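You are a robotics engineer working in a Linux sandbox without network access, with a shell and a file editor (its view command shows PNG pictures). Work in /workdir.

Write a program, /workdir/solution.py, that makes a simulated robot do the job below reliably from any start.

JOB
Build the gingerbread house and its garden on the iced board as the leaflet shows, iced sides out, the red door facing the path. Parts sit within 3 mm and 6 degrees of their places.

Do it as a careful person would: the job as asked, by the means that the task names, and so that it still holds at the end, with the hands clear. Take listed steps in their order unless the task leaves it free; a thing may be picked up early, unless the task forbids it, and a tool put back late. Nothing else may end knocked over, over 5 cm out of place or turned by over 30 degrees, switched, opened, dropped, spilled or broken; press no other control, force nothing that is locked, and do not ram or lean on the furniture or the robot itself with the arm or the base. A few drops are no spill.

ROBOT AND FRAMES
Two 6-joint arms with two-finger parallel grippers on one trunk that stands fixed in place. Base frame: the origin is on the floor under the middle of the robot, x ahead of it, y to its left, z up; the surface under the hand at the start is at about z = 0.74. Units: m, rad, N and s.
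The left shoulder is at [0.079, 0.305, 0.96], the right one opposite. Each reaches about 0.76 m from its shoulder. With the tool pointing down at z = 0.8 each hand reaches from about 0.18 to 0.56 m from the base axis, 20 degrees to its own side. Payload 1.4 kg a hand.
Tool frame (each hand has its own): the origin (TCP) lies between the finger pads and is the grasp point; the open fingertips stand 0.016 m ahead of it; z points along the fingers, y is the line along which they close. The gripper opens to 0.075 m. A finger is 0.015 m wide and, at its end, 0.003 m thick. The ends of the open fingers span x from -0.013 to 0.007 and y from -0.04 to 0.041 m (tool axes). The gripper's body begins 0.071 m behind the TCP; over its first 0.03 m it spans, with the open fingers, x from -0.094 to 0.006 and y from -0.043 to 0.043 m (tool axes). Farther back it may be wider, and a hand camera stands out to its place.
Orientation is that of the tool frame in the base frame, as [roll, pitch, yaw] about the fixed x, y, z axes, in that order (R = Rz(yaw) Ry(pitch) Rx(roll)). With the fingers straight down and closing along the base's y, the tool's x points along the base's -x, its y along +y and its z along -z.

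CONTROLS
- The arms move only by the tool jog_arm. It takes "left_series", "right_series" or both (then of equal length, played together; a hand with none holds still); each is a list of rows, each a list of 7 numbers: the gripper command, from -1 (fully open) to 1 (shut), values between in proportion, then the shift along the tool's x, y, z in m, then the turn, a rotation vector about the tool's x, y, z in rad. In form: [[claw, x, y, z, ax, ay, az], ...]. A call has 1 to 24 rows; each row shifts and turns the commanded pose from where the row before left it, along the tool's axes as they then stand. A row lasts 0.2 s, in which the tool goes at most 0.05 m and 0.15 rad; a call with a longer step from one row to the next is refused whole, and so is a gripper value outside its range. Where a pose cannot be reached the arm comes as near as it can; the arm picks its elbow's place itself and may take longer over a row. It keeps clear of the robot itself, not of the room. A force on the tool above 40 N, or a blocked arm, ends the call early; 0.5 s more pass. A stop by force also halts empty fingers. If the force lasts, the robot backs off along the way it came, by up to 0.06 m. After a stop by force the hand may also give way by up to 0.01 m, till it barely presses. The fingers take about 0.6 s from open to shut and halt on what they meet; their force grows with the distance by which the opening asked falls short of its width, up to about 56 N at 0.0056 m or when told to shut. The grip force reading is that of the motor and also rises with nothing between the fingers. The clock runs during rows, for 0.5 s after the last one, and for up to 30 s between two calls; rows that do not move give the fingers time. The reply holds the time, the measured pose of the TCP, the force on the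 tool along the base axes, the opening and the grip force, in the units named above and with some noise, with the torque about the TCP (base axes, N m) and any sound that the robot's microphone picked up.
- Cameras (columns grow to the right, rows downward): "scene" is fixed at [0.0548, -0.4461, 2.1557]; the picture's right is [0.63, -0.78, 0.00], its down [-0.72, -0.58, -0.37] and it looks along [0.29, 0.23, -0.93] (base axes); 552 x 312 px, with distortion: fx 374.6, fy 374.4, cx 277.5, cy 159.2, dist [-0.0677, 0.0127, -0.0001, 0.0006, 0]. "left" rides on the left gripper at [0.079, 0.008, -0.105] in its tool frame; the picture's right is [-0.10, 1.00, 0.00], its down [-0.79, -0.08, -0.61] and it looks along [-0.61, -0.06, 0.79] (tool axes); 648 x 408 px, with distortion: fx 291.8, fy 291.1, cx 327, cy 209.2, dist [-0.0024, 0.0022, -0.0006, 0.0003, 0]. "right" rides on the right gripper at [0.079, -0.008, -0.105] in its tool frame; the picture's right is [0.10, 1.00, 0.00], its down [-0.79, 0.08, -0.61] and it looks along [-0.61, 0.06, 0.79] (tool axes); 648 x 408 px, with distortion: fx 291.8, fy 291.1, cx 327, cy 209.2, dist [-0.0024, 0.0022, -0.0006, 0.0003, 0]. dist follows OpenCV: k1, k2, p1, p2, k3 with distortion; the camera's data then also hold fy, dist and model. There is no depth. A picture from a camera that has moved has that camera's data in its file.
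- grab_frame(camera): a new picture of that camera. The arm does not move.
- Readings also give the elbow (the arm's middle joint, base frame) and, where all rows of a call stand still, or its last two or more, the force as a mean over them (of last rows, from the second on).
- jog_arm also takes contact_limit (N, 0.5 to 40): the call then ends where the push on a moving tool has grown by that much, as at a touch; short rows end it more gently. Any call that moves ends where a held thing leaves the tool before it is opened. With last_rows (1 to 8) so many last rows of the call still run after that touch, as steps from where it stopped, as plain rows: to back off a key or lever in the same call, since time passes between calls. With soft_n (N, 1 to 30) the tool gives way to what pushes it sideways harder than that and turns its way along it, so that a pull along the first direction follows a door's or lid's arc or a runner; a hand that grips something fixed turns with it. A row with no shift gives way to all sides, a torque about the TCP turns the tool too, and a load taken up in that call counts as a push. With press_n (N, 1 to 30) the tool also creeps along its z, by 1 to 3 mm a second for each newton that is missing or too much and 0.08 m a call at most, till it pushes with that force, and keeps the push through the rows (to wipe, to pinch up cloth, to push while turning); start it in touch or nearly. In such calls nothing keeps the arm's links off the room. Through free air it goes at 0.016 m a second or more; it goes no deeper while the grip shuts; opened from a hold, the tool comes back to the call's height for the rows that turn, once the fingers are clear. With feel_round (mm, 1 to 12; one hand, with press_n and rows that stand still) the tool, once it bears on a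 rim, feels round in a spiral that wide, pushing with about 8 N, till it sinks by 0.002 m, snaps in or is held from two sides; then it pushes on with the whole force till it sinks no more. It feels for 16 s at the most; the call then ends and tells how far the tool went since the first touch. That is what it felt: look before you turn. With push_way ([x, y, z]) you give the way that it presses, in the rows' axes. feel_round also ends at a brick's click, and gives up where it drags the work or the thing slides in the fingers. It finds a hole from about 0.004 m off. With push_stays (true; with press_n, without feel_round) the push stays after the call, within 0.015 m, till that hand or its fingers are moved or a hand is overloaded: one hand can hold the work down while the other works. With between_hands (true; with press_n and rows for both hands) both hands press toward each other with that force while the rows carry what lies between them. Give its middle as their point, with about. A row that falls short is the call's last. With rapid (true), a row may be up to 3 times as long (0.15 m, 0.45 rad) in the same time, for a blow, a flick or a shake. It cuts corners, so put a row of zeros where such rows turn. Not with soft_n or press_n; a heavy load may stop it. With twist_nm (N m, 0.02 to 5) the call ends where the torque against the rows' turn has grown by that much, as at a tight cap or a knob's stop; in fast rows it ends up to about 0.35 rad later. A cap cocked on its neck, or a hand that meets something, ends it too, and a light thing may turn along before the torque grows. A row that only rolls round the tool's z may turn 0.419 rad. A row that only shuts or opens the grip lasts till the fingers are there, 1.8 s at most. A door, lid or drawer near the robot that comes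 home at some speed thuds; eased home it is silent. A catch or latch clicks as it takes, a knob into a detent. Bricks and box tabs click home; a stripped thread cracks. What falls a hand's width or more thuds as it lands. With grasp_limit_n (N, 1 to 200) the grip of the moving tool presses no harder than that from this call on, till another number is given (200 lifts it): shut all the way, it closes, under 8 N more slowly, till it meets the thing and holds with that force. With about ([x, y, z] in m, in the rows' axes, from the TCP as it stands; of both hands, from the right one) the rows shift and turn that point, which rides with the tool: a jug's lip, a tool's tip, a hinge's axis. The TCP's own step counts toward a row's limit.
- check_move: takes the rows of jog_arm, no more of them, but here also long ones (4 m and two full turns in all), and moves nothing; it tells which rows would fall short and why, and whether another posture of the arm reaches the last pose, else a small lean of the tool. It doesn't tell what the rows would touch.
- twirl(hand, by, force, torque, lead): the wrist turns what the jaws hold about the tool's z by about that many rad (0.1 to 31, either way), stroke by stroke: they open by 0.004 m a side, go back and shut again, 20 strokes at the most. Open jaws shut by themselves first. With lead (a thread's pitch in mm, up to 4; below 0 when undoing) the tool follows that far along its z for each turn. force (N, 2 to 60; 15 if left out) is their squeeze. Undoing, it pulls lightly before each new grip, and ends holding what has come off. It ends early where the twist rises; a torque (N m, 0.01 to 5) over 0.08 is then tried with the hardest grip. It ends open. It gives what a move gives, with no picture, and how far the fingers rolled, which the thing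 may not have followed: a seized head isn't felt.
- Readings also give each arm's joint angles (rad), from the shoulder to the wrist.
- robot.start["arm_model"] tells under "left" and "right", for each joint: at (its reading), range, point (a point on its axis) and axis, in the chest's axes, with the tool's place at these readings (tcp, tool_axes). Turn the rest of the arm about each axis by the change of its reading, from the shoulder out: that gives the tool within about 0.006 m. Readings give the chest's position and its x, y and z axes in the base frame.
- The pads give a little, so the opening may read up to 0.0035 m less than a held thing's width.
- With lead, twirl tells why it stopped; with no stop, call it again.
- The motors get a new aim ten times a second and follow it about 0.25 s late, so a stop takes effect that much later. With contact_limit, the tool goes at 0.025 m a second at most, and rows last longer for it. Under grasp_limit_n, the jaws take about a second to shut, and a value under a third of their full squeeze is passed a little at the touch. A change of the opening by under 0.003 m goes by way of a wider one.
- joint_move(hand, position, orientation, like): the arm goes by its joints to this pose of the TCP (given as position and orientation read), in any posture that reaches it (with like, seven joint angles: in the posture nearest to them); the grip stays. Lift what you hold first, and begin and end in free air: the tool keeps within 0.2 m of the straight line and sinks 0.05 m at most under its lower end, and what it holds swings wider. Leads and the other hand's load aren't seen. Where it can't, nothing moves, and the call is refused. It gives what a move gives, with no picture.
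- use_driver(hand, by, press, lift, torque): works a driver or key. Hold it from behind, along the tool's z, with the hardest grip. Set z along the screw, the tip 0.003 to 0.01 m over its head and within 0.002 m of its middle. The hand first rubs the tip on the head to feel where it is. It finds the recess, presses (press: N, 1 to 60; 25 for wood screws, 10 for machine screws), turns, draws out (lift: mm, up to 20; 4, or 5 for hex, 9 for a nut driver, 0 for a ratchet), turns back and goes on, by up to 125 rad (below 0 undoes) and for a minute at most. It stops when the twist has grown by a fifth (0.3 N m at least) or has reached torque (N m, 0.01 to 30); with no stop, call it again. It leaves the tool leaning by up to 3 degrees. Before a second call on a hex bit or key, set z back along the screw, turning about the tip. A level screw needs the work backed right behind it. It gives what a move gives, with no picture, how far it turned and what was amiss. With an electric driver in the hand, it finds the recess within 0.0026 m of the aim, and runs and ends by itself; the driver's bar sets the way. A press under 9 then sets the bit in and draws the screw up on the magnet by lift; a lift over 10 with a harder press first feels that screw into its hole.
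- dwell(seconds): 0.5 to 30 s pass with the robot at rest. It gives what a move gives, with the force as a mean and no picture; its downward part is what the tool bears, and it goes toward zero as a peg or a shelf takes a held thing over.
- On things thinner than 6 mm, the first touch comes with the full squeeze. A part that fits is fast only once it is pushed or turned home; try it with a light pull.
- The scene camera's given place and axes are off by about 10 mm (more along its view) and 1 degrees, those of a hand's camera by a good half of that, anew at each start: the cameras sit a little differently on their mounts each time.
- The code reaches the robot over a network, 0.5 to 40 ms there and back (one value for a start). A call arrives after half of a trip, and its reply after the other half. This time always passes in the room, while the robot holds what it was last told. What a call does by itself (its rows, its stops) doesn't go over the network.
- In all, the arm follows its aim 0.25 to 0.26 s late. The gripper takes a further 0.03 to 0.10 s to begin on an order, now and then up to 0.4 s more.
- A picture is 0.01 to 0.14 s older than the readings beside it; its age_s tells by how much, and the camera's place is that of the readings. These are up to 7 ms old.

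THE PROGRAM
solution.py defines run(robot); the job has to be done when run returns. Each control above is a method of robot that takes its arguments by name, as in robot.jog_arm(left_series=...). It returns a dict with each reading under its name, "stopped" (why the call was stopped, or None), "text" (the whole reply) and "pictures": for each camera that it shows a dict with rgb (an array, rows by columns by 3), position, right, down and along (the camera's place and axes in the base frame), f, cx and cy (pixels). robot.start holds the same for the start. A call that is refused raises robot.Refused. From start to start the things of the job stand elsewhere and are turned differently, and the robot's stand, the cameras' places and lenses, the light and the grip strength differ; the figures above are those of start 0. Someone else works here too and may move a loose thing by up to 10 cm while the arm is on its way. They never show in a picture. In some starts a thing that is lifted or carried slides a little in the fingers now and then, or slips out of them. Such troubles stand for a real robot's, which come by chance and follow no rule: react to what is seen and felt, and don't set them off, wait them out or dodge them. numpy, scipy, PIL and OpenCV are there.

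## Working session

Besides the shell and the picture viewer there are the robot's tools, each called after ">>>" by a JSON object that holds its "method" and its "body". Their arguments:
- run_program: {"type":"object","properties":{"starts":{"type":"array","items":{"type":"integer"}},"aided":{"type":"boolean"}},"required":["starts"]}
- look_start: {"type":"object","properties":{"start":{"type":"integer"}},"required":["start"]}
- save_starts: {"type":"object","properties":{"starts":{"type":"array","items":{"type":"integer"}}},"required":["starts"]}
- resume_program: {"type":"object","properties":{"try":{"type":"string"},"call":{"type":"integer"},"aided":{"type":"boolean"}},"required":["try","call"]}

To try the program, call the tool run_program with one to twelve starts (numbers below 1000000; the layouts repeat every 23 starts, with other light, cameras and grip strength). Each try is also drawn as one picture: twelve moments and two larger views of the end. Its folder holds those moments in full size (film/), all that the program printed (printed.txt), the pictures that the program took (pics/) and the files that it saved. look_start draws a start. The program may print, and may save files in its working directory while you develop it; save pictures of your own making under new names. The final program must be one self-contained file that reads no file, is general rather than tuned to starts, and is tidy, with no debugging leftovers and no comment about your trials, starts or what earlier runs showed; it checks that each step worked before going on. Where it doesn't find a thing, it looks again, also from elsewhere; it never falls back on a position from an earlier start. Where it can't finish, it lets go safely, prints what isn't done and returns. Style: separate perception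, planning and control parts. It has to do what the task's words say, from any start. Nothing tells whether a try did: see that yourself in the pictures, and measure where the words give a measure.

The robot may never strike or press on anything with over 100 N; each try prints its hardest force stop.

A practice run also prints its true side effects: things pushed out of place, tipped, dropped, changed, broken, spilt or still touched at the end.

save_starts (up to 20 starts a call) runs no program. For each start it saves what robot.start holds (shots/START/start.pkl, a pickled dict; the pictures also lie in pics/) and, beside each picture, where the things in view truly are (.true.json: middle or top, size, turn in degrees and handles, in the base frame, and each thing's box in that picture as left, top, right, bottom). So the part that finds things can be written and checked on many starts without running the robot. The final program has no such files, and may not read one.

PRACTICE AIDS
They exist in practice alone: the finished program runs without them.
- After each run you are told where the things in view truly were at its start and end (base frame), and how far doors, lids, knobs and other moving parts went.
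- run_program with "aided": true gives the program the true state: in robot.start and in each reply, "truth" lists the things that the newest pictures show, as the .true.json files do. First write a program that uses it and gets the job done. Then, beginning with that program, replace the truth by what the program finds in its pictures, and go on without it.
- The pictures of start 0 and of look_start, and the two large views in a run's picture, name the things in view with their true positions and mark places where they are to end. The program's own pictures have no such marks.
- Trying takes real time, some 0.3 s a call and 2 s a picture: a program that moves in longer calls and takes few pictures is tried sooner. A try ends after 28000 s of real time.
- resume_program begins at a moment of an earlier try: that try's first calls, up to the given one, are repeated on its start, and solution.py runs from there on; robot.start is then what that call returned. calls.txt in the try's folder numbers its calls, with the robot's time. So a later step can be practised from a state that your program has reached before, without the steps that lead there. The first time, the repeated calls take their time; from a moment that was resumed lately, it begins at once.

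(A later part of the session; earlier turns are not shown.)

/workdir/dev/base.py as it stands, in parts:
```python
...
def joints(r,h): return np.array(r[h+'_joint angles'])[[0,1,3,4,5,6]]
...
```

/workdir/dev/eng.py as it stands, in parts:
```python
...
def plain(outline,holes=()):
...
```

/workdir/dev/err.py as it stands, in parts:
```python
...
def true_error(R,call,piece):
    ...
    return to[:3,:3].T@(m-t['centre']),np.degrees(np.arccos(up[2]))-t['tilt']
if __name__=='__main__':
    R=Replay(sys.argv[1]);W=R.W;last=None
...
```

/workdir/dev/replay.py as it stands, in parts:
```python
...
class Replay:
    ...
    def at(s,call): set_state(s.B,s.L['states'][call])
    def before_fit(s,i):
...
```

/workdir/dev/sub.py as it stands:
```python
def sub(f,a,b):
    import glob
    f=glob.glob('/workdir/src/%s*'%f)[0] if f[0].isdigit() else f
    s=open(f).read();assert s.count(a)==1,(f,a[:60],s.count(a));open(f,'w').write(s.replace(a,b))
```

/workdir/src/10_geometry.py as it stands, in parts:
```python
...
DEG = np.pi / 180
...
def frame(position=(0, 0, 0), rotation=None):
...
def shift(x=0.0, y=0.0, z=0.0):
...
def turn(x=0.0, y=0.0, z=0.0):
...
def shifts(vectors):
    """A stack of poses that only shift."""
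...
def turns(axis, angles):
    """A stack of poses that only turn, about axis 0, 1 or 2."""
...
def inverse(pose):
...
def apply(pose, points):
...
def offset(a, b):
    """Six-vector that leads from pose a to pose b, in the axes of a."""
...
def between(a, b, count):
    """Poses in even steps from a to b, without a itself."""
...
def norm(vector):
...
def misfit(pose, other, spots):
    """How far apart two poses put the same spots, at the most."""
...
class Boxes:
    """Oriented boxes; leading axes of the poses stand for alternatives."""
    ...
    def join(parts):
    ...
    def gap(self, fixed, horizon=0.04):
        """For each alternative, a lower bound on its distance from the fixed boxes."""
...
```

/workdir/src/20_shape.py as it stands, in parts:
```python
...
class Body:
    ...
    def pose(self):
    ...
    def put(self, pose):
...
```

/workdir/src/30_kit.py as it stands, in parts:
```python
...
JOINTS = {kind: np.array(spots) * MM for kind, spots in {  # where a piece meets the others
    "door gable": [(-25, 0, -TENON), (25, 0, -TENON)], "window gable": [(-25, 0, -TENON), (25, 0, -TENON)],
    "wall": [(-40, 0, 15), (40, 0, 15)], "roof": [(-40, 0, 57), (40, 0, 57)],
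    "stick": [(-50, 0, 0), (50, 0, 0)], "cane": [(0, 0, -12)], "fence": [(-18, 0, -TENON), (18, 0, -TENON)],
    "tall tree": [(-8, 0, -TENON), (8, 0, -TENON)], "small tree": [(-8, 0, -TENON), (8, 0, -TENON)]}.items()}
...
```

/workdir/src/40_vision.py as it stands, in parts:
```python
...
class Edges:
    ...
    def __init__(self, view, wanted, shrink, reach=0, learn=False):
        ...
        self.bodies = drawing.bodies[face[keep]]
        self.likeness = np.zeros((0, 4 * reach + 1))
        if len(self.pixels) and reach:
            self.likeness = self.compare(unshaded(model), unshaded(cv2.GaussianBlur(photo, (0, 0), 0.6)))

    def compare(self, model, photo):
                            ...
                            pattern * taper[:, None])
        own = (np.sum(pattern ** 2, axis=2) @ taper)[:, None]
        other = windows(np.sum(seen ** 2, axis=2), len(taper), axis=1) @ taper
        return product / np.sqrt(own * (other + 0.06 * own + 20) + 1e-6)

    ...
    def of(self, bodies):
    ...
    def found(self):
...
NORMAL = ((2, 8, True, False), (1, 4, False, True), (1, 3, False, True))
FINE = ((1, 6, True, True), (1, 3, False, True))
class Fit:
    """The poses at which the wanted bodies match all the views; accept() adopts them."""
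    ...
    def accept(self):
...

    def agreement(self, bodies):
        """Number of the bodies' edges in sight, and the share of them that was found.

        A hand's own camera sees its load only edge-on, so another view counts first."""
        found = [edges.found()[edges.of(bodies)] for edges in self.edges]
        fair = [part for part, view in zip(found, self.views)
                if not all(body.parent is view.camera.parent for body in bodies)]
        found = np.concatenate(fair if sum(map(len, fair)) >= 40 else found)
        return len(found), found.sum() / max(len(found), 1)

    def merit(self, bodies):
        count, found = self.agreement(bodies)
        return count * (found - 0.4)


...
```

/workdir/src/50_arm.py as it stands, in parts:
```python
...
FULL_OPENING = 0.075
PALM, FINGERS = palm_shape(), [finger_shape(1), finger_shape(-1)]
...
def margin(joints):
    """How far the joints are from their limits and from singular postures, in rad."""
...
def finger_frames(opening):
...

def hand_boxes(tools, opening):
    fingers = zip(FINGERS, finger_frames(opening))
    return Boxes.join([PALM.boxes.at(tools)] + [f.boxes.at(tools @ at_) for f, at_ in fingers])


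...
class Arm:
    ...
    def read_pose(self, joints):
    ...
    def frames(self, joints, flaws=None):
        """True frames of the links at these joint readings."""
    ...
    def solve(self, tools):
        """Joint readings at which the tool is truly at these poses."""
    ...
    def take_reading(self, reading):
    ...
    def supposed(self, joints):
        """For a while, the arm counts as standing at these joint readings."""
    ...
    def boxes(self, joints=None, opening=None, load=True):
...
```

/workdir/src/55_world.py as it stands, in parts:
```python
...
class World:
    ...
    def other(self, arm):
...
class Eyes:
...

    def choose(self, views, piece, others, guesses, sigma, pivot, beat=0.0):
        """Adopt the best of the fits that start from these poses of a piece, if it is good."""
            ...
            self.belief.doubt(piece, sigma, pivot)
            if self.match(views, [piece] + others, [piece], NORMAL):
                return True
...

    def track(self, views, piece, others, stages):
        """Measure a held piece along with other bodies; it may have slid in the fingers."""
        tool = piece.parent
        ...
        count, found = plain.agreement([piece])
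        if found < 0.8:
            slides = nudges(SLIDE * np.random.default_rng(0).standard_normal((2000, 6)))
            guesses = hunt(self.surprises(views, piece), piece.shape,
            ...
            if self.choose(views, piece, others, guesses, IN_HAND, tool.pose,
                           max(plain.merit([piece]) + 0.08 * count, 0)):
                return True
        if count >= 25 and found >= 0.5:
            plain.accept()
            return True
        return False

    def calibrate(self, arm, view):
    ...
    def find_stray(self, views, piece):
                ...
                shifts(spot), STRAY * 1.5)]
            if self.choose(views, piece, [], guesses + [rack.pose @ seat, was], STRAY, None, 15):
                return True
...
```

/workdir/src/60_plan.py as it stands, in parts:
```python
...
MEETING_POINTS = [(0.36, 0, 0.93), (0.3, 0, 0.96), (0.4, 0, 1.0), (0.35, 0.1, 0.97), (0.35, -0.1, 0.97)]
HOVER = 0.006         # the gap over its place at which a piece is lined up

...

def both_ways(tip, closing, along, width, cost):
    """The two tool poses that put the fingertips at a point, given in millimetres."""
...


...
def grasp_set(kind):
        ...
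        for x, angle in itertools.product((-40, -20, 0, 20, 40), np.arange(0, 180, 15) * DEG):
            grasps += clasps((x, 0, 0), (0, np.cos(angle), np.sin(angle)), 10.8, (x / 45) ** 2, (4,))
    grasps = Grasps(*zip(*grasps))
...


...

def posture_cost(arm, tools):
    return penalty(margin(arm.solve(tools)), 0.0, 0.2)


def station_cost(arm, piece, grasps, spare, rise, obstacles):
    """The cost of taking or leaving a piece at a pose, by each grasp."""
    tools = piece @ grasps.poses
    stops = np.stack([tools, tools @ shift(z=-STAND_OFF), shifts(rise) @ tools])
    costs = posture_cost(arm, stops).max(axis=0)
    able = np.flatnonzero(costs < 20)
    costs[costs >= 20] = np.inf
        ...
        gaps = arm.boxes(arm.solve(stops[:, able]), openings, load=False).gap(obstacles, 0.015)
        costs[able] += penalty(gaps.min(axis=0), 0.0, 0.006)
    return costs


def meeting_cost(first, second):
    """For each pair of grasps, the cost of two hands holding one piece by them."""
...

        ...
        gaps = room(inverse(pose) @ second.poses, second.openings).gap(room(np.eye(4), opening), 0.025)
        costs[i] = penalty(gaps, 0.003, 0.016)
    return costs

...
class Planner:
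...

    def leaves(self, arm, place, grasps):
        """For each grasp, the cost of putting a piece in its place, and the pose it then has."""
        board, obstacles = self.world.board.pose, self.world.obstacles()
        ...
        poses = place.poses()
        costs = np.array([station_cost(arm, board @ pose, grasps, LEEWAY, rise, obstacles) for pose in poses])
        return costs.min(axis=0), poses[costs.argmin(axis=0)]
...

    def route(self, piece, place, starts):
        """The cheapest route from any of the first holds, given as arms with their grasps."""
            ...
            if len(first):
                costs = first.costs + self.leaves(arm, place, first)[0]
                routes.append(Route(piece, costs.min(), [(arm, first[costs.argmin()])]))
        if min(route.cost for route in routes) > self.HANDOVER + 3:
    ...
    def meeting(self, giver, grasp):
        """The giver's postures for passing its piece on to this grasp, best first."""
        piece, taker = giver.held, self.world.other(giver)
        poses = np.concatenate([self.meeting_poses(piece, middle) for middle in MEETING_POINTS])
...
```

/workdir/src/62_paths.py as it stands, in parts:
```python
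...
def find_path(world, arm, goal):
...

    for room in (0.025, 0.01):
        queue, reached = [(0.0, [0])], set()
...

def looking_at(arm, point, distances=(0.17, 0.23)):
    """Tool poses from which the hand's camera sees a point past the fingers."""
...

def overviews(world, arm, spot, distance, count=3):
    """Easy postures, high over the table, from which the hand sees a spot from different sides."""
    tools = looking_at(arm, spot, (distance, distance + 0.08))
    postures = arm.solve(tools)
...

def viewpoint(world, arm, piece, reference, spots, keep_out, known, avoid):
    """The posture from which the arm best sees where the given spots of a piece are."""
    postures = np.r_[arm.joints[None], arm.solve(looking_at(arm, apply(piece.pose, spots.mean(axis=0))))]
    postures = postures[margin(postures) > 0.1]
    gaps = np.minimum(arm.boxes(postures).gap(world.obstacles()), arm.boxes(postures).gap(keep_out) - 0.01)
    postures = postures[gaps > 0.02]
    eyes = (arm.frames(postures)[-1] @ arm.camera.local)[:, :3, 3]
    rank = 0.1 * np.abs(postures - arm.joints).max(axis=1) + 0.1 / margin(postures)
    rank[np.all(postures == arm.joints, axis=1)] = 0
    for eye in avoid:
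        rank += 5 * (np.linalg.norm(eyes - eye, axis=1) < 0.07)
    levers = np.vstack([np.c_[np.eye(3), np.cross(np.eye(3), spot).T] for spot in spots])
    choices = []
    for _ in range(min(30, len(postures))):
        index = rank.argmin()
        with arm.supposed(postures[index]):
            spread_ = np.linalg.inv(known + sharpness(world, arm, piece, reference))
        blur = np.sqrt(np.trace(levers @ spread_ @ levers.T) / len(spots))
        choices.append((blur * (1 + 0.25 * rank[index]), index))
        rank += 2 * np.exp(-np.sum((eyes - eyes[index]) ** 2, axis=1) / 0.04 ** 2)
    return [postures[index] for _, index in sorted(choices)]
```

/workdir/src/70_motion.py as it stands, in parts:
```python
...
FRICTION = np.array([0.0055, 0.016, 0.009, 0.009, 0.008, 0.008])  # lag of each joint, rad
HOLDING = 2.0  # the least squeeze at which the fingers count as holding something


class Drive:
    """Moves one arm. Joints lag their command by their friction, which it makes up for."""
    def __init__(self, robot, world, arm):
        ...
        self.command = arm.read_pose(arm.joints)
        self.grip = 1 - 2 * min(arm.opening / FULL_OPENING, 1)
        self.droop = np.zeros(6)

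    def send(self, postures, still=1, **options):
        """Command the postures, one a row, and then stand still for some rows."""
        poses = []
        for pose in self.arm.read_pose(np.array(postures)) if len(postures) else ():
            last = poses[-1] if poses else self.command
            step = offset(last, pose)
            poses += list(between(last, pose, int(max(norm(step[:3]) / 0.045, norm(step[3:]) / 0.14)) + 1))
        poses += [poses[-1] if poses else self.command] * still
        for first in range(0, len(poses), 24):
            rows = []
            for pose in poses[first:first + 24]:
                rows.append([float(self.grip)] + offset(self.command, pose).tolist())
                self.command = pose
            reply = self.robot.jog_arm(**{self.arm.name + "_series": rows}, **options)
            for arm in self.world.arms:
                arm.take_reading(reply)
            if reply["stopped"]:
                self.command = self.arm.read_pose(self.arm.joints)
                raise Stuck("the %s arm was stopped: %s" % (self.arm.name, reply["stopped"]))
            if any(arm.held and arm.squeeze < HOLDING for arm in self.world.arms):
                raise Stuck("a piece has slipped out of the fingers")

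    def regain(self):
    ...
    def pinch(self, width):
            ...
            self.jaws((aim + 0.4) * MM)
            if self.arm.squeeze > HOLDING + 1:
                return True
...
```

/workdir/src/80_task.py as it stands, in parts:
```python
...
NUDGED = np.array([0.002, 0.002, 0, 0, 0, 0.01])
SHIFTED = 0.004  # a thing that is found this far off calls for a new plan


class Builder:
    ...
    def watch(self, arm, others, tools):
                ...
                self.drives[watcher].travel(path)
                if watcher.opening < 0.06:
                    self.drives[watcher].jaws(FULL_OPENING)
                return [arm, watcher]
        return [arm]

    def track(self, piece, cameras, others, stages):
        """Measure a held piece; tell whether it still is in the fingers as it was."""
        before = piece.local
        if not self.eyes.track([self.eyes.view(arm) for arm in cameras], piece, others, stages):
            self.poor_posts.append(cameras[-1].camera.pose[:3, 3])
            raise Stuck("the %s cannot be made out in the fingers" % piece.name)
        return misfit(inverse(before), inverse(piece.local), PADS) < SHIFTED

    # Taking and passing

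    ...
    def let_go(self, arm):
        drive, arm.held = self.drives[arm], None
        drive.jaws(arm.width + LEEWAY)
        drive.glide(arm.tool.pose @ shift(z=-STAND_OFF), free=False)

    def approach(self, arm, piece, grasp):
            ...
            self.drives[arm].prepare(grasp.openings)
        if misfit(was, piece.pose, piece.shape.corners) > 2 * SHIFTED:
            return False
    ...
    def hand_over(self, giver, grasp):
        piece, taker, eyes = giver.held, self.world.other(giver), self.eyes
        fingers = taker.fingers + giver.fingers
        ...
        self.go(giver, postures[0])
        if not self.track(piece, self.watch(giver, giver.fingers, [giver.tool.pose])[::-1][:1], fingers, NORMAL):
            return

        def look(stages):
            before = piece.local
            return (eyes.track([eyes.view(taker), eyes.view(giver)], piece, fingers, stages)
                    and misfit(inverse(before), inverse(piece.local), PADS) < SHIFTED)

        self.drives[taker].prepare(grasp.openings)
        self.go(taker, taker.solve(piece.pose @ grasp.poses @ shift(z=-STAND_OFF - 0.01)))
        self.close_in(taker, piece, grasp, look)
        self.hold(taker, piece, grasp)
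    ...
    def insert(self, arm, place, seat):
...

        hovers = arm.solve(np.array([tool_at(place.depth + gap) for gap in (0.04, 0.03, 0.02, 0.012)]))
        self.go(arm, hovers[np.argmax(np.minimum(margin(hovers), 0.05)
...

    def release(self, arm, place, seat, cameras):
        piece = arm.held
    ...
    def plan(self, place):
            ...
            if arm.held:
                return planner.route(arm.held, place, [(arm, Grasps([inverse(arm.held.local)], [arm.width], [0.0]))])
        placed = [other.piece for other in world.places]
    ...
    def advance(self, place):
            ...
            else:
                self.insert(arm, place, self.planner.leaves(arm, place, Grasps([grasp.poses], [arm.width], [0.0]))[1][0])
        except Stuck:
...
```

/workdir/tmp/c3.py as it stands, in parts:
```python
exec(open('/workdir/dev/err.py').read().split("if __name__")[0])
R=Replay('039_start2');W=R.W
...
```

```bash
cd /workdir; python3 - <<'E'
exec(open('dev/sub.py').read())
sub('40','''        own = (np.sum(pattern ** 2, axis=2) @ taper)[:, None]
''','''        own = (np.sum(pattern ** 2, axis=2) @ taper)[:, None]
        self.contrast = np.sqrt(own[:, 0])
''')
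sub('40','''        self.likeness = np.zeros((0, 4 * reach + 1))
''','''        self.likeness, self.contrast = np.zeros((0, 4 * reach + 1)), np.zeros(0)
''')
E
cat > tmp/c7.py <<'E'
exec(open('/workdir/dev/err.py').read().split("if __name__")[0])
rng=np.random.default_rng(0);D=[]
for run in sys.argv[1:]:
    R=Replay(run);W=R.W;last=None
    for i,f in enumerate(R.L['fits']):
        if f['views']==last: continue
        last=f['views'];V,wanted,st=R.before_fit(i);arm=next((a for a in W.arms if a.held),None)
        if not arm: continue
        p=arm.held;F=Fit(W.belief,V,wanted,st);F.accept();e=true_error(R,last[0][0],p)
        if e is None or norm(e[0])>0.005: continue
        rec=lambda F:[(ed.view.camera is arm.camera,ed.contrast[ed.of([p])],ed.found()[ed.of([p])]) for ed in F.edges if len(ed.pixels)]
        good=rec(F)
        V,wanted,st=R.before_fit(i);a=rng.uniform(0,6.28);p.put(arm.tool.pose@shift(0.011*np.cos(a),0,0.011*np.sin(a))@turn(y=rng.normal(0,.1))@p.local);l=p.local
        F=Fit(W.belief,V,wanted,st);F.accept();e=true_error(R,last[0][0],p)
        D.append((run,i,p.name,good,rec(F) if norm(e[0])>0.006 else None))
pickle.dump(D,open('tmp/c7_%s.pkl'%sys.argv[1],'wb'))
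E
export OMP_NUM_THREADS=1 OPENBLAS_NUM_THREADS=1; (python3 tmp/c7.py 039_start2 &) ; python3 tmp/c7.py 039_start21 037_start13 037_start2; sleep 20
cat > tmp/c8.py <<'E'
import pickle,glob,numpy as np
np.set_printoptions(precision=2,suppress=True,linewidth=170)
D=[d for f in glob.glob('tmp/c7_*.pkl') for d in pickle.load(open(f,'rb'))];print(len(D))
B=[0,15,25,35,50,70,100,140,1000]
for k,nm in ((3,'good'),(4,'bad')):
  for own in (True,False):
    c=np.concatenate([v[1] for d in D if d[k] for v in d[k] if v[0]==own]);f=np.concatenate([v[2] for d in D if d[k] for v in d[k] if v[0]==own])
    print(nm,own,np.histogram(c,B)[0],np.histogram(c,B,weights=f*1.)[0]/np.histogram(c,B)[0])
def share(r,lo,hi):
    fair=[v for v in r if not v[0]];r=fair if sum(len(v[1]) for v in fair)>=40 else r
    c=np.concatenate([v[1] for v in r]);f=np.concatenate([v[2] for v in r]);w=np.clip((c-lo)/(hi-lo),0.05,1);return (w*f).sum()/w.sum(),w.sum(),r is fair
for lo,hi in ((-1,0),(10,50),(20,70),(30,100)):
  for fair in (True,False):
    g=np.array([s[0] for s in (share(d[3],lo,hi) for d in D) if s[2]==fair]);b=np.array([s[0] for s in (share(d[4],lo,hi) for d in D if d[4]) if s[2]==fair])
    print(lo,hi,fair,len(g),len(b),'good',np.percentile(g,[0,5,10,25,50]),'bad',np.percentile(b,[50,75,90,95,100]))
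E
python3 tmp/c8.py
```

```text
159
good True [  86  602  993 1626 1885 4732 8939 4750] [0.63 0.47 0.51 0.57 0.52 0.64 0.82 0.88]
good False [  14  235  618  803 1792 6919 9773 2440] [0.36 0.57 0.68 0.71 0.76 0.89 0.92 0.97]
bad True [  74  703  938 1612 2492 5524 8679 2836] [0.24 0.24 0.29 0.27 0.33 0.42 0.49 0.41]
bad False [   0  227  522 1346 4135 6367 5385 1149] [ nan 0.24 0.31 0.29 0.22 0.29 0.39 0.21]
-1 0 True 98 85 good [0.54 0.67 0.71 0.81 0.89] bad [0.3  0.6  0.79 0.83 0.97]
-1 0 False 61 62 good [0.29 0.4  0.46 0.59 0.74] bad [0.39 0.47 0.56 0.59 0.64]
10 50 True 98 85 good [0.56 0.68 0.72 0.83 0.9 ] bad [0.31 0.61 0.8  0.86 0.97]
10 50 False 61 62 good [0.33 0.47 0.5  0.61 0.74] bad [0.41 0.47 0.57 0.61 0.65]
20 70 True 98 85 good [0.56 0.69 0.74 0.84 0.92] bad [0.31 0.63 0.81 0.89 0.97]
20 70 False 61 62 good [0.39 0.5  0.52 0.65 0.76] bad [0.42 0.49 0.58 0.63 0.65]
30 100 True 98 85 good [0.59 0.67 0.75 0.85 0.92] bad [0.3  0.66 0.82 0.89 0.98]
30 100 False 61 62 good [0.42 0.51 0.52 0.69 0.79] bad [0.43 0.53 0.6  0.66 0.68]/workdir/tmp/c8.py:8: RuntimeWarning: invalid value encountered in divide
  print(nm,own,np.histogram(c,B)[0],np.histogram(c,B,weights=f*1.)[0]/np.histogram(c,B)[0])
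```

```bash
cd /workdir; python3 - <<'E'
exec(open('dev/sub.py').read())
# vision
sub('40','''        self.contrast = np.sqrt(own[:, 0])
''','')
sub('40','''        self.likeness, self.contrast = np.zeros((0, 4 * reach + 1)), np.zeros(0)
''','''        self.likeness = np.zeros((0, 4 * reach + 1))
''')
sub('40','''    def agreement(self, bodies):
        """Number of the bodies' edges in sight, and the share of them that was found.

        A hand's own camera sees its load only edge-on, so another view counts first."""
        found = [edges.found()[edges.of(bodies)] for edges in self.edges]
        fair = [part for part, view in zip(found, self.views)
                if not all(body.parent is view.camera.parent for body in bodies)]
        found = np.concatenate(fair if sum(map(len, fair)) >= 40 else found)
        return len(found), found.sum() / max(len(found), 1)

    def merit(self, bodies):
        count, found = self.agreement(bodies)
        return count * (found - 0.4)
''','''    def finds(self, bodies):
        """Which of the bodies' edges were found: by the hand that holds them, and by others."""
        own, fair = [np.zeros(0, bool)], [np.zeros(0, bool)]
        for edges in self.edges:
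            held = all(body.parent is edges.view.camera.parent for body in bodies)
            (own if held else fair).append(edges.found()[edges.of(bodies)])
        return np.concatenate(own), np.concatenate(fair)

    def agreement(self, bodies):
        """Number of the bodies' edges in sight, and the share of them that was found.

        A hand's own camera sees its load only edge-on, so another view counts first."""
        own, fair = self.finds(bodies)
        found = fair if len(fair) >= 40 else np.r_[own, fair]
        return len(found), found.sum() / max(len(found), 1)

    def merit(self, bodies):
        own, fair = self.finds(bodies)
        return np.sum(fair - 0.4) + 0.5 * np.sum(own - 0.4)
''')
sub('55','''    def choose(self, views, piece, others, guesses, sigma, pivot, beat=0.0):''','''    def choose(self, views, piece, others, guesses, sigma, pivot, beat, share):''')
sub('55','''            if self.match(views, [piece] + others, [piece], NORMAL):''','''            if self.match(views, [piece] + others, [piece], NORMAL, share):''')
sub('55','''STRAY, None, 15):''','''STRAY, None, 15, 0.5):''')
sub('55','''        """Measure a held piece along with other bodies; it may have slid in the fingers."""''','''        """Measure a held piece, which may have slid, along with other bodies; tell whether it was made out."""''')
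sub('55','''        if found < 0.8:
''','''        if found < (0.78 if stages is NORMAL else 0.6):
''')
sub('55','''                           max(plain.merit([piece]) + 0.08 * count, 0)):
                return True
        if count >= 25 and found >= 0.5:
            plain.accept()
            return True
        return False
''','''                           max(plain.merit([piece]), 0) + 0.12 * count + 8, 0.65):
                return True
        if found > 0.3 or others and plain.agreement(others)[1] > 0.6:
            plain.accept()
        return count >= 25 and found >= 0.5
''')
# paths
sub('62','''    for room in (0.025, 0.01):''','''    for room in (0.025, 0.01, 0.003):''')
s=open('src/62_paths.py').read()
a=s.index('def looking_at');b=s.index('def overviews')
s=s[:a]+'''def looking_at(arm, point, distances, off_centre):
    """Tool poses from which the hand's camera sees a point past the fingers."""
    draws = np.random.default_rng(0).uniform(-1, 1, (6, 4000))
    azimuth, height, below, aside, roll = (np.array([0, 39, 11, 0, 0])[:, None] + draws[:5] * np.array(
        [180, 31, 0.5 * off_centre, off_centre, 60])[:, None]) * DEG
    distance = np.interp(draws[5], (-1, 1), distances)
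    level = frame(rotation=[[0, 0, 1], [1, 0, 0], [0, 1, 0]])
    cameras = (shifts(point) @ turns(2, azimuth) @ turns(1, height) @ level
               @ shifts(np.outer(distance, (0, 0, -1))) @ turns(2, roll) @ turns(0, -below) @ turns(1, aside))
    return cameras @ inverse(arm.camera.local)


'''+s[b:]
s=s.replace('looking_at(arm, spot, (distance, distance + 0.08))','looking_at(arm, spot, (distance, distance + 0.09), 8)')
a=s.index('def viewpoint')
s=s[:a]+'''def viewpoint(world, arm, piece, reference, spots, keep_out, known, avoid):
    """Postures from which the arm sees where the given spots of a piece are, best first."""
    point = apply(piece.pose, spots.mean(axis=0))
    postures = np.r_[arm.joints[None], arm.solve(looking_at(arm, point, (0.16, 0.36), 22))]
    postures = postures[margin(postures) > 0.1]
    gaps = np.minimum(arm.boxes(postures).gap(world.obstacles()), arm.boxes(postures).gap(keep_out) - 0.01)
    postures = postures[gaps > 0.02]
    eyes = (arm.frames(postures)[-1] @ arm.camera.local)[:, :3, 3]
    effort = 0.1 * np.abs(postures - arm.joints).max(axis=1) + 0.1 / margin(postures)
    effort[np.all(postures == arm.joints, axis=1)] = 0
    for eye in avoid:
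        effort += 5 * (np.linalg.norm(eyes - eye, axis=1) < 0.07)
    levers = np.vstack([np.c_[np.eye(3), np.cross(np.eye(3), spot).T] for spot in spots])

    def blur(information):
        return np.sqrt(np.trace(levers @ np.linalg.inv(information) @ levers.T) / len(spots))

    rank, choices = effort + 4 * np.linalg.norm(eyes - point, axis=1), []
    for _ in range(min(36, len(postures))):
        index = rank.argmin()
        with arm.supposed(postures[index]):
            remaining = blur(known + sharpness(world, arm, piece, reference))
        if remaining < 0.85 * blur(known):
            choices.append((remaining * (1 + 0.4 * effort[index]), index))
        rank += 1.2 * np.exp(-np.sum((eyes - eyes[index]) ** 2, axis=1) / 0.05 ** 2)
    return [postures[index] for _, index in sorted(choices)]


def opening_to_leave(world, arm):
    """The opening at which the fingers are drawn back with the most room to all sides."""
    obstacles = Boxes.join([world.obstacles(), world.other(arm).boxes()])
    openings = np.minimum(arm.width + np.array([LEEWAY, 0.01, 0.014, 0.018, 0.024, 0.03]), FULL_OPENING)
    tools = arm.tool.pose @ shifts(np.outer(np.linspace(0, STAND_OFF, 6), (0, 0, -1)))
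    gaps = [finger_boxes(tools, opening).gap(obstacles, 0.012) for opening in openings]
    return openings[np.argmax(np.min(gaps, axis=1) + 0.3 * np.mean(gaps, axis=1))]
'''
open('src/62_paths.py','w').write(s)
sub('50','''def hand_boxes(tools, opening):
    fingers = zip(FINGERS, finger_frames(opening))
    return Boxes.join([PALM.boxes.at(tools)] + [f.boxes.at(tools @ at_) for f, at_ in fingers])
''','''def finger_boxes(tools, opening):
    return Boxes.join([finger.boxes.at(tools @ local) for finger, local in zip(FINGERS, finger_frames(opening))])


def hand_boxes(tools, opening):
    return Boxes.join([PALM.boxes.at(tools), finger_boxes(tools, opening)])
''')
# plan: tolerance for a piece that is already held
sub('60','''def posture_cost(arm, tools):
    return penalty(margin(arm.solve(tools)), 0.0, 0.2)


def station_cost(arm, piece, grasps, spare, rise, obstacles):
    """The cost of taking or leaving a piece at a pose, by each grasp."""
    tools = piece @ grasps.poses
    stops = np.stack([tools, tools @ shift(z=-STAND_OFF), shifts(rise) @ tools])
    costs = posture_cost(arm, stops).max(axis=0)
''','''def posture_cost(arm, tools, grace=0.0):
    return penalty(margin(arm.solve(tools)) + 10 * grace, 0.0, 0.2)


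def station_cost(arm, piece, grasps, spare, rise, obstacles, grace=0.0):
    """The cost of taking or leaving a piece at a pose, by each grasp."""
    tools = piece @ grasps.poses
    stops = np.stack([tools, tools @ shift(z=-STAND_OFF), shifts(rise) @ tools])
    costs = posture_cost(arm, stops, grace).max(axis=0)
''')
sub('60','''        costs[able] += penalty(gaps.min(axis=0), 0.0, 0.006)''','''        costs[able] += penalty(gaps.min(axis=0) + grace, 0.0, 0.006)''')
sub('60','''    def leaves(self, arm, place, grasps):
        """For each grasp, the cost of putting a piece in its place, and the pose it then has."""''','''    def leaves(self, arm, place, grasps, grace=0.0):
        """For each grasp, the cost of putting a piece in its place, and the pose it then has."""''')
sub('60','''LEEWAY, rise, obstacles) for pose in poses])''','''LEEWAY, rise, obstacles, grace)
                          for pose in poses])''')
sub('60','''self.leaves(arm, place, first)[0]
''','''self.leaves(arm, place, first, GRACE if arm.held else 0.0)[0]
''')
sub('60','''HOVER = 0.006 ''','''GRACE = 0.002         # a plan keeps this much room in reserve for the grasp to turn out differently
HOVER = 0.006 ''')
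sub('60','''def both_ways(''','''def present_grasp(arm):
    return Grasps([inverse(arm.held.local)], [arm.width], [0.0])


def both_ways(''')
sub('60','''(x / 45) ** 2, (4,))''','''(x / 45) ** 2, (3, 5))''')
# motion
sub('70','''        for first in range(0, len(poses), 24):
            rows = []
            for pose in poses[first:first + 24]:
                rows.append([float(self.grip)] + offset(self.command, pose).tolist())
                self.command = pose
            reply = self.robot.jog_arm(**{self.arm.name + "_series": rows}, **options)
            for arm in self.world.arms:
                arm.take_reading(reply)
            if reply["stopped"]:
                self.command = self.arm.read_pose(self.arm.joints)
                raise Stuck("the %s arm was stopped: %s" % (self.arm.name, reply["stopped"]))
            if any(arm.held and arm.squeeze < HOLDING for arm in self.world.arms):
                raise Stuck("a piece has slipped out of the fingers")
''','''        while poses:
            poses = self.play(poses[:24]) + poses[24:]

    def play(self, poses):
        """One call; returns the poses that remain if a merely light hold has ended it early."""
        rows = [[self.grip] + offset(a, b).tolist() for a, b in zip([self.command] + poses, poses)]
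        reply = self.robot.jog_arm(**{self.arm.name + "_series": rows})
        for arm in self.world.arms:
            arm.take_reading(reply)
        self.command = self.arm.read_pose(self.arm.joints) if reply["stopped"] else poses[-1]
        if any(arm.held and arm.squeeze < HOLDING for arm in self.world.arms):
            raise Stuck("a piece has slipped out of the fingers")
        if not reply["stopped"]:
            return []
        if "held thing" not in reply["stopped"]:
            raise Stuck("the %s arm was stopped: %s" % (self.arm.name, reply["stopped"]))
        nearest = np.argmin([norm(offset(self.command, pose) * np.repeat((1, 0.2), 3)) for pose in poses])
        return in_rows(self.command, poses[nearest:])
''')
sub('70','''    def send(self, postures, still=1, **options):
        """Command the postures, one a row, and then stand still for some rows."""
        poses = []
        for pose in self.arm.read_pose(np.array(postures)) if len(postures) else ():
            last = poses[-1] if poses else self.command
            step = offset(last, pose)
            poses += list(between(last, pose, int(max(norm(step[:3]) / 0.045, norm(step[3:]) / 0.14)) + 1))
        poses += [poses[-1] if poses else self.command] * still
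''','''    def send(self, postures):
        """Command the postures, one a row, and then stand still for a row."""
        poses = in_rows(self.command, self.arm.read_pose(postures)) if len(postures) else []
        poses.append(poses[-1] if poses else self.command)
''')
sub('70','''class Drive:''','''def in_rows(start, goals):
    """Poses that lead through the goals in steps short enough for a row."""
    poses = [start]
    for goal in goals:
        step = offset(poses[-1], goal)
        poses += list(between(poses[-1], goal, int(max(norm(step[:3]) / 0.045, norm(step[3:]) / 0.14)) + 1))
    return poses[1:]


class Drive:''')
sub('70','''        self.grip = 1 - 2 * min(arm.opening / FULL_OPENING, 1)''','''        self.grip = float(1 - 2 * min(arm.opening / FULL_OPENING, 1))''')
sub('70','''            if self.arm.squeeze > HOLDING + 1:''','''            if self.arm.squeeze > FIRM:''')
sub('70','''HOLDING = 2.0  # the least squeeze at which the fingers count as holding something
''','''HOLDING = 1.6  # the least squeeze, in N, at which the fingers count as holding something
FIRM = 4.4     # and the squeeze that is enough to carry a piece
''')
# task
sub('80','''                if watcher.opening < 0.06:
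                    self.drives[watcher].jaws(FULL_OPENING)
                return [arm, watcher]
        return [arm]

    def track(self, piece, cameras, others, stages):
        """Measure a held piece; tell whether it still is in the fingers as it was."""
        before = piece.local
        if not self.eyes.track([self.eyes.view(arm) for arm in cameras], piece, others, stages):
            self.poor_posts.append(cameras[-1].camera.pose[:3, 3])
            raise Stuck("the %s cannot be made out in the fingers" % piece.name)
        return misfit(inverse(before), inverse(piece.local), PADS) < SHIFTED
''','''                if watcher.opening < 0.06:
                    self.drives[watcher].jaws(FULL_OPENING)
                return [arm, watcher]
        return [arm]

    def track(self, piece, cameras, others, stages):
        return self.eyes.track([self.eyes.view(arm) for arm in cameras], piece, others, stages)

    def confirm(self, piece, cameras, others):
        """Make sure how a piece sits in the fingers after it was carried."""
        if not self.track(piece, cameras, others, NORMAL):
            self.poor_posts.append(cameras[-1].camera.pose[:3, 3])
            raise Stuck("the %s cannot be made out in the fingers" % piece.name)
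''')
sub('80','''        drive.jaws(arm.width + LEEWAY)
        drive.glide(arm.tool.pose @ shift(z=-STAND_OFF), free=False)''','''        drive.jaws(opening_to_leave(self.world, arm))
        drive.glide(arm.tool.pose @ shift(z=-STAND_OFF), pace=0.008, free=False)''')
sub('80','''        if not self.track(piece, self.watch(giver, giver.fingers, [giver.tool.pose])[::-1][:1], fingers, NORMAL):
            return

        def look(stages):
            before = piece.local
            return (eyes.track([eyes.view(taker), eyes.view(giver)], piece, fingers, stages)
                    and misfit(inverse(before), inverse(piece.local), PADS) < SHIFTED)

        self.drives[taker].prepare(grasp.openings)
        self.go(taker, taker.solve(piece.pose @ grasp.poses @ shift(z=-STAND_OFF - 0.01)))
''','''        planned = present_grasp(giver)
        self.confirm(piece, self.watch(giver, giver.fingers, [giver.tool.pose])[-1:], fingers)

        def still_fits():
            return (self.planner.passing_cost(giver, present_grasp(giver), grasp)
                    < self.planner.passing_cost(giver, planned, grasp) + SETBACK)

        def look(stages):
            return (self.track(piece, [taker, giver], fingers, stages) or stages is FINE) and still_fits()

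        if not still_fits():
            return
        self.drives[taker].prepare(grasp.openings)
        self.go(taker, taker.solve(piece.pose @ grasp.poses @ shift(z=-STAND_OFF - 0.01)))
''')
sub('80','''        piece, taker, eyes = giver.held, self.world.other(giver), self.eyes''','''        piece, taker = giver.held, self.world.other(giver)''')
sub('60','''    def route(self, piece, place, starts):''','''    def passing_cost(self, giver, given, grasp):
        """The cost of the other hand's coming to this grasp, with the giver standing as it does."""
        tools = giver.tool.pose @ inverse(given.poses[0]) @ grasp.poses @ np.array([np.eye(4), shift(z=-STAND_OFF)])
        return (meeting_cost(given, grasp[None], GRACE)[0, 0]
                + posture_cost(self.world.other(giver), tools, GRACE).max())

    def route(self, piece, place, starts):''')
sub('60','''def meeting_cost(first, second):''','''def meeting_cost(first, second, grace=0.0):''')
sub('60','''penalty(gaps, 0.003, 0.016)''','''penalty(gaps + grace, 0.003, 0.016)''')
sub('80','''SHIFTED = 0.004  # a thing that is found this far off calls for a new plan
''','''SHIFTED = 0.008  # a thing that is found this far off calls for a new plan
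SETBACK = 2.5    # and so does a step that turns out this much costlier
''')
sub('80','> 2 * SHIFTED:','> SHIFTED:')
s=open('src/80_task.py').read()
a=s.index('        hovers = arm.solve(');b=s.index('    def release')
s=s[:a]+'''        def cost():
            return self.planner.leaves(arm, place, present_grasp(arm), GRACE)[0][0]

        bearable = cost() + SETBACK
        hovers = np.array([tool_at(place.depth + gap) for gap in (0.04, 0.03, 0.02, 0.012)])
        if misfit(arm.tool.pose, hovers[-1], PADS) > 0.03:
            hovers = arm.solve(hovers)
            self.go(arm, hovers[np.argmax(np.minimum(margin(hovers), 0.05)
                                          + np.minimum(arm.boxes(hovers).gap(world.obstacles()), 0.005))])
        cameras = self.watch(arm, built, [tool_at(0), tool_at(0) @ shift(z=-STAND_OFF), tool_at(place.mouth)])
        self.confirm(piece, cameras, built)
        if cost() > bearable:
            return
        drive.glide(tool_at(height()), tool_at(place.mouth + HOVER + 0.002), pace=0.006)
        self.track(piece, cameras, built, FINE)
        aside, blocks = np.zeros(3), 0
        while blocks < 24 and cost() <= bearable:
            self.note("hover", misses())
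            level = height()
            aim = max(min(level, place.mouth + 0.004) - 0.011, -0.003)
            drive.glide(tool_at(level, aside), tool_at(aim, aside), pace=0.004, free=False)
            self.note("peck", misses())
            if height() < 0.003 or height() > aim + 0.0045 and blocks % 2:
                self.track(piece, cameras, built, FINE)
                self.note("seen", misses())
            if height() < 0.0016 + 0.0001 * min(blocks, 14):
                return self.release(arm, place, seat, cameras)
            if height() > aim + 0.0045:
                blocks += 1
                aside = np.clip(aside - 0.5 * (misses().mean(axis=0) - place.way * height()), -0.002, 0.002)
                back_out(HOVER)
            else:
                aside = 0 * aside
        back_out(place.depth + 2 * HOVER - height())
        if cost() <= bearable:
            self.poor_posts.append(cameras[-1].camera.pose[:3, 3])
            raise Stuck("the %s does not go in" % place.name)

'''+s[b:]
s=s.replace('[(arm, Grasps([inverse(arm.held.local)], [arm.width], [0.0]))]','[(arm, present_grasp(arm))]')
s=s.replace('self.planner.leaves(arm, place, Grasps([grasp.poses], [arm.width], [0.0]))[1][0])','self.planner.leaves(arm, place, present_grasp(arm), GRACE)[1][0])')
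open('src/80_task.py','w').write(s)
E
cat > tmp/c2.py <<'E'
exec(open('/workdir/dev/replay.py').read())
R=Replay(sys.argv[1]);W=R.W
V,wanted,st=R.before_fit(int(sys.argv[2]))
arm=next(a for a in W.arms if a.held);w=W.other(arm);piece=arm.held;built=W.on(W.board)
place=next(p for p in W.places if p.piece is None);t=time.time();c,seat=R.B.planner.leaves(arm,place,present_grasp(arm),GRACE);seat=seat[0];print(c,time.time()-t)
tool_at=lambda h:W.board.pose@shifts(place.way*h)@seat@inverse(piece.local)
tools=[tool_at(0), tool_at(0) @ shift(z=-STAND_OFF), tool_at(place.mouth)]
keep=Boxes.join([arm.boxes()] + [arm.boxes(arm.solve(tool)) for tool in tools])
with arm.supposed(arm.solve(tools[-1])):
    known=0.1*sharpness(W,arm,piece,built);t=time.time()
    ps=viewpoint(W,w,piece,built,JOINTS[piece.name],keep,known,[]);print(len(ps),time.time()-t)
    levers = np.vstack([np.c_[np.eye(3), np.cross(np.eye(3), spot).T] for spot in JOINTS[piece.name]])
    for p in ps[:4]:
        with w.supposed(p):
            S=np.linalg.inv(known+sharpness(W,w,piece,built));print(p,w.camera.pose[:3,3],np.sqrt(np.diag(levers@S@levers.T))[:3]*1e3,end=' ')
        print(find_path(W,w,p) is not None)
with arm.supposed(arm.solve(tools[0])):
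    arm.held=None;print('leave',opening_to_leave(W,arm)-arm.width)
E
python3 tmp/c2.py 039_start21 77; python3 tmp/c2.py 039_start2 76;  python3 tmp/c2.py 039_start2 246; python3 tmp/c2.py 039_start2 256
```

```text
[6.282] 0.0018906593322753906
35 0.7285358905792236
[ 0.348  0.556  1.739  0.067  0.773 -1.531] [0.57  0.174 0.916] [0.278 0.478 0.383] True
[ 0.661  0.308  1.82   0.202  1.624 -0.483] [0.379 0.146 0.963] [0.358 0.493 0.377] True
[ 0.6    0.333  2.165 -0.23   1.373 -1.29 ] [0.451 0.173 0.924] [0.32  0.493 0.383] True
[ 0.547  0.063  2.424 -0.496  1.635 -0.109] [0.322 0.176 0.893] [0.362 0.517 0.335] True
leave 0.007
[inf] 0.002010822296142578
36 0.7685747146606445
[0.313 0.943 1.214 0.324 0.89  0.192] [0.458 0.109 0.87 ] [0.185 0.416 0.286] True
[0.338 0.953 1.216 0.409 1.053 0.138] [0.448 0.113 0.858] [0.188 0.446 0.285] True
[0.378 0.561 1.582 0.34  1.373 0.332] [0.393 0.108 0.929] [0.304 0.457 0.399] True
[ 0.473  0.295  2.2   -0.146  1.237 -1.45 ] [0.464 0.205 0.924] [0.274 0.639 0.448] True
leave 0.018
[2.043] 0.0014634132385253906
36 0.48816633224487305
[0.389 0.855 1.32  0.074 0.688 0.447] [0.433 0.059 0.91 ] [0.365 0.29  0.497] True
[ 0.534  0.892  0.922  0.598  1.162 -0.003] [0.449 0.041 0.944] [0.346 0.22  0.564] True
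[ 0.65   0.552  1.402  0.224  1.421 -0.769] [0.483 0.075 0.992] [0.354 0.197 0.626] True
[ 0.397  0.791  1.215  0.539  0.59  -1.75 ] [0.614 0.092 0.936] [0.312 0.277 0.609] True
leave 0.029999999999999995
[inf] 0.013204097747802734
36 0.494093656539917
[ 0.557  0.109  2.193 -0.234  1.645  0.257] [0.326 0.098 0.931] [0.468 0.365 0.226] True
[ 0.346  0.358  1.977 -0.186  0.934  0.842] [0.341 0.077 0.974] [0.581 0.361 0.304] True
[ 0.703  0.207  2.403 -0.694  1.572 -1.067] [0.4   0.154 0.935] [0.527 0.372 0.296] True
[0.352 0.36  1.694 0.352 1.074 0.81 ] [0.348 0.074 1.026] [0.67  0.332 0.323] True
leave 0.030000000000000002
```

```bash
cd /workdir && wc -l src/* dev/*.py && ls runs | tail -10 && python3 dev/build.py x1 && python3 -c "import ast;ast.parse(open('solution.py').read())" && wc solution.py; free -m
```

```text
   159 src/10_geometry.py
   203 src/20_shape.py
   297 src/30_kit.py
   597 src/40_vision.py
   198 src/50_arm.py
   170 src/55_world.py
   257 src/60_plan.py
   144 src/62_paths.py
   115 src/70_motion.py
   375 src/80_task.py
    89 dev/base.py
    30 dev/bot.py
    13 dev/build.py
    83 dev/eng.py
    27 dev/err.py
    25 dev/ex1.py
    52 dev/ex2.py
    70 dev/ex3.py
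    14 dev/ex4.py
     9 dev/fit.py
   125 dev/hooks.py
    33 dev/kit0.py
    99 dev/kit1.py
    14 dev/layouts.py
    24 dev/lib.py
    24 dev/pic.py
    19 dev/plot.py
    46 dev/replay.py
     4 dev/sub.py
     8 dev/truth.py
    12 dev/view.py
     7 dev/x1.py
    24 dev/x2.py
    24 dev/x3.py
     7 dev/x4.py
  3397 total
032_start2
033_start2
034_start2
035_start2
036_start2
037_start13
037_start2
038_start2
039_start2
039_start21
2648 lines
  2647  14108 125223 solution.py
               total        used        free      shared  buff/cache   available
Mem:            3984         278        3799          13          62        3706
Swap:              0           0           0
```

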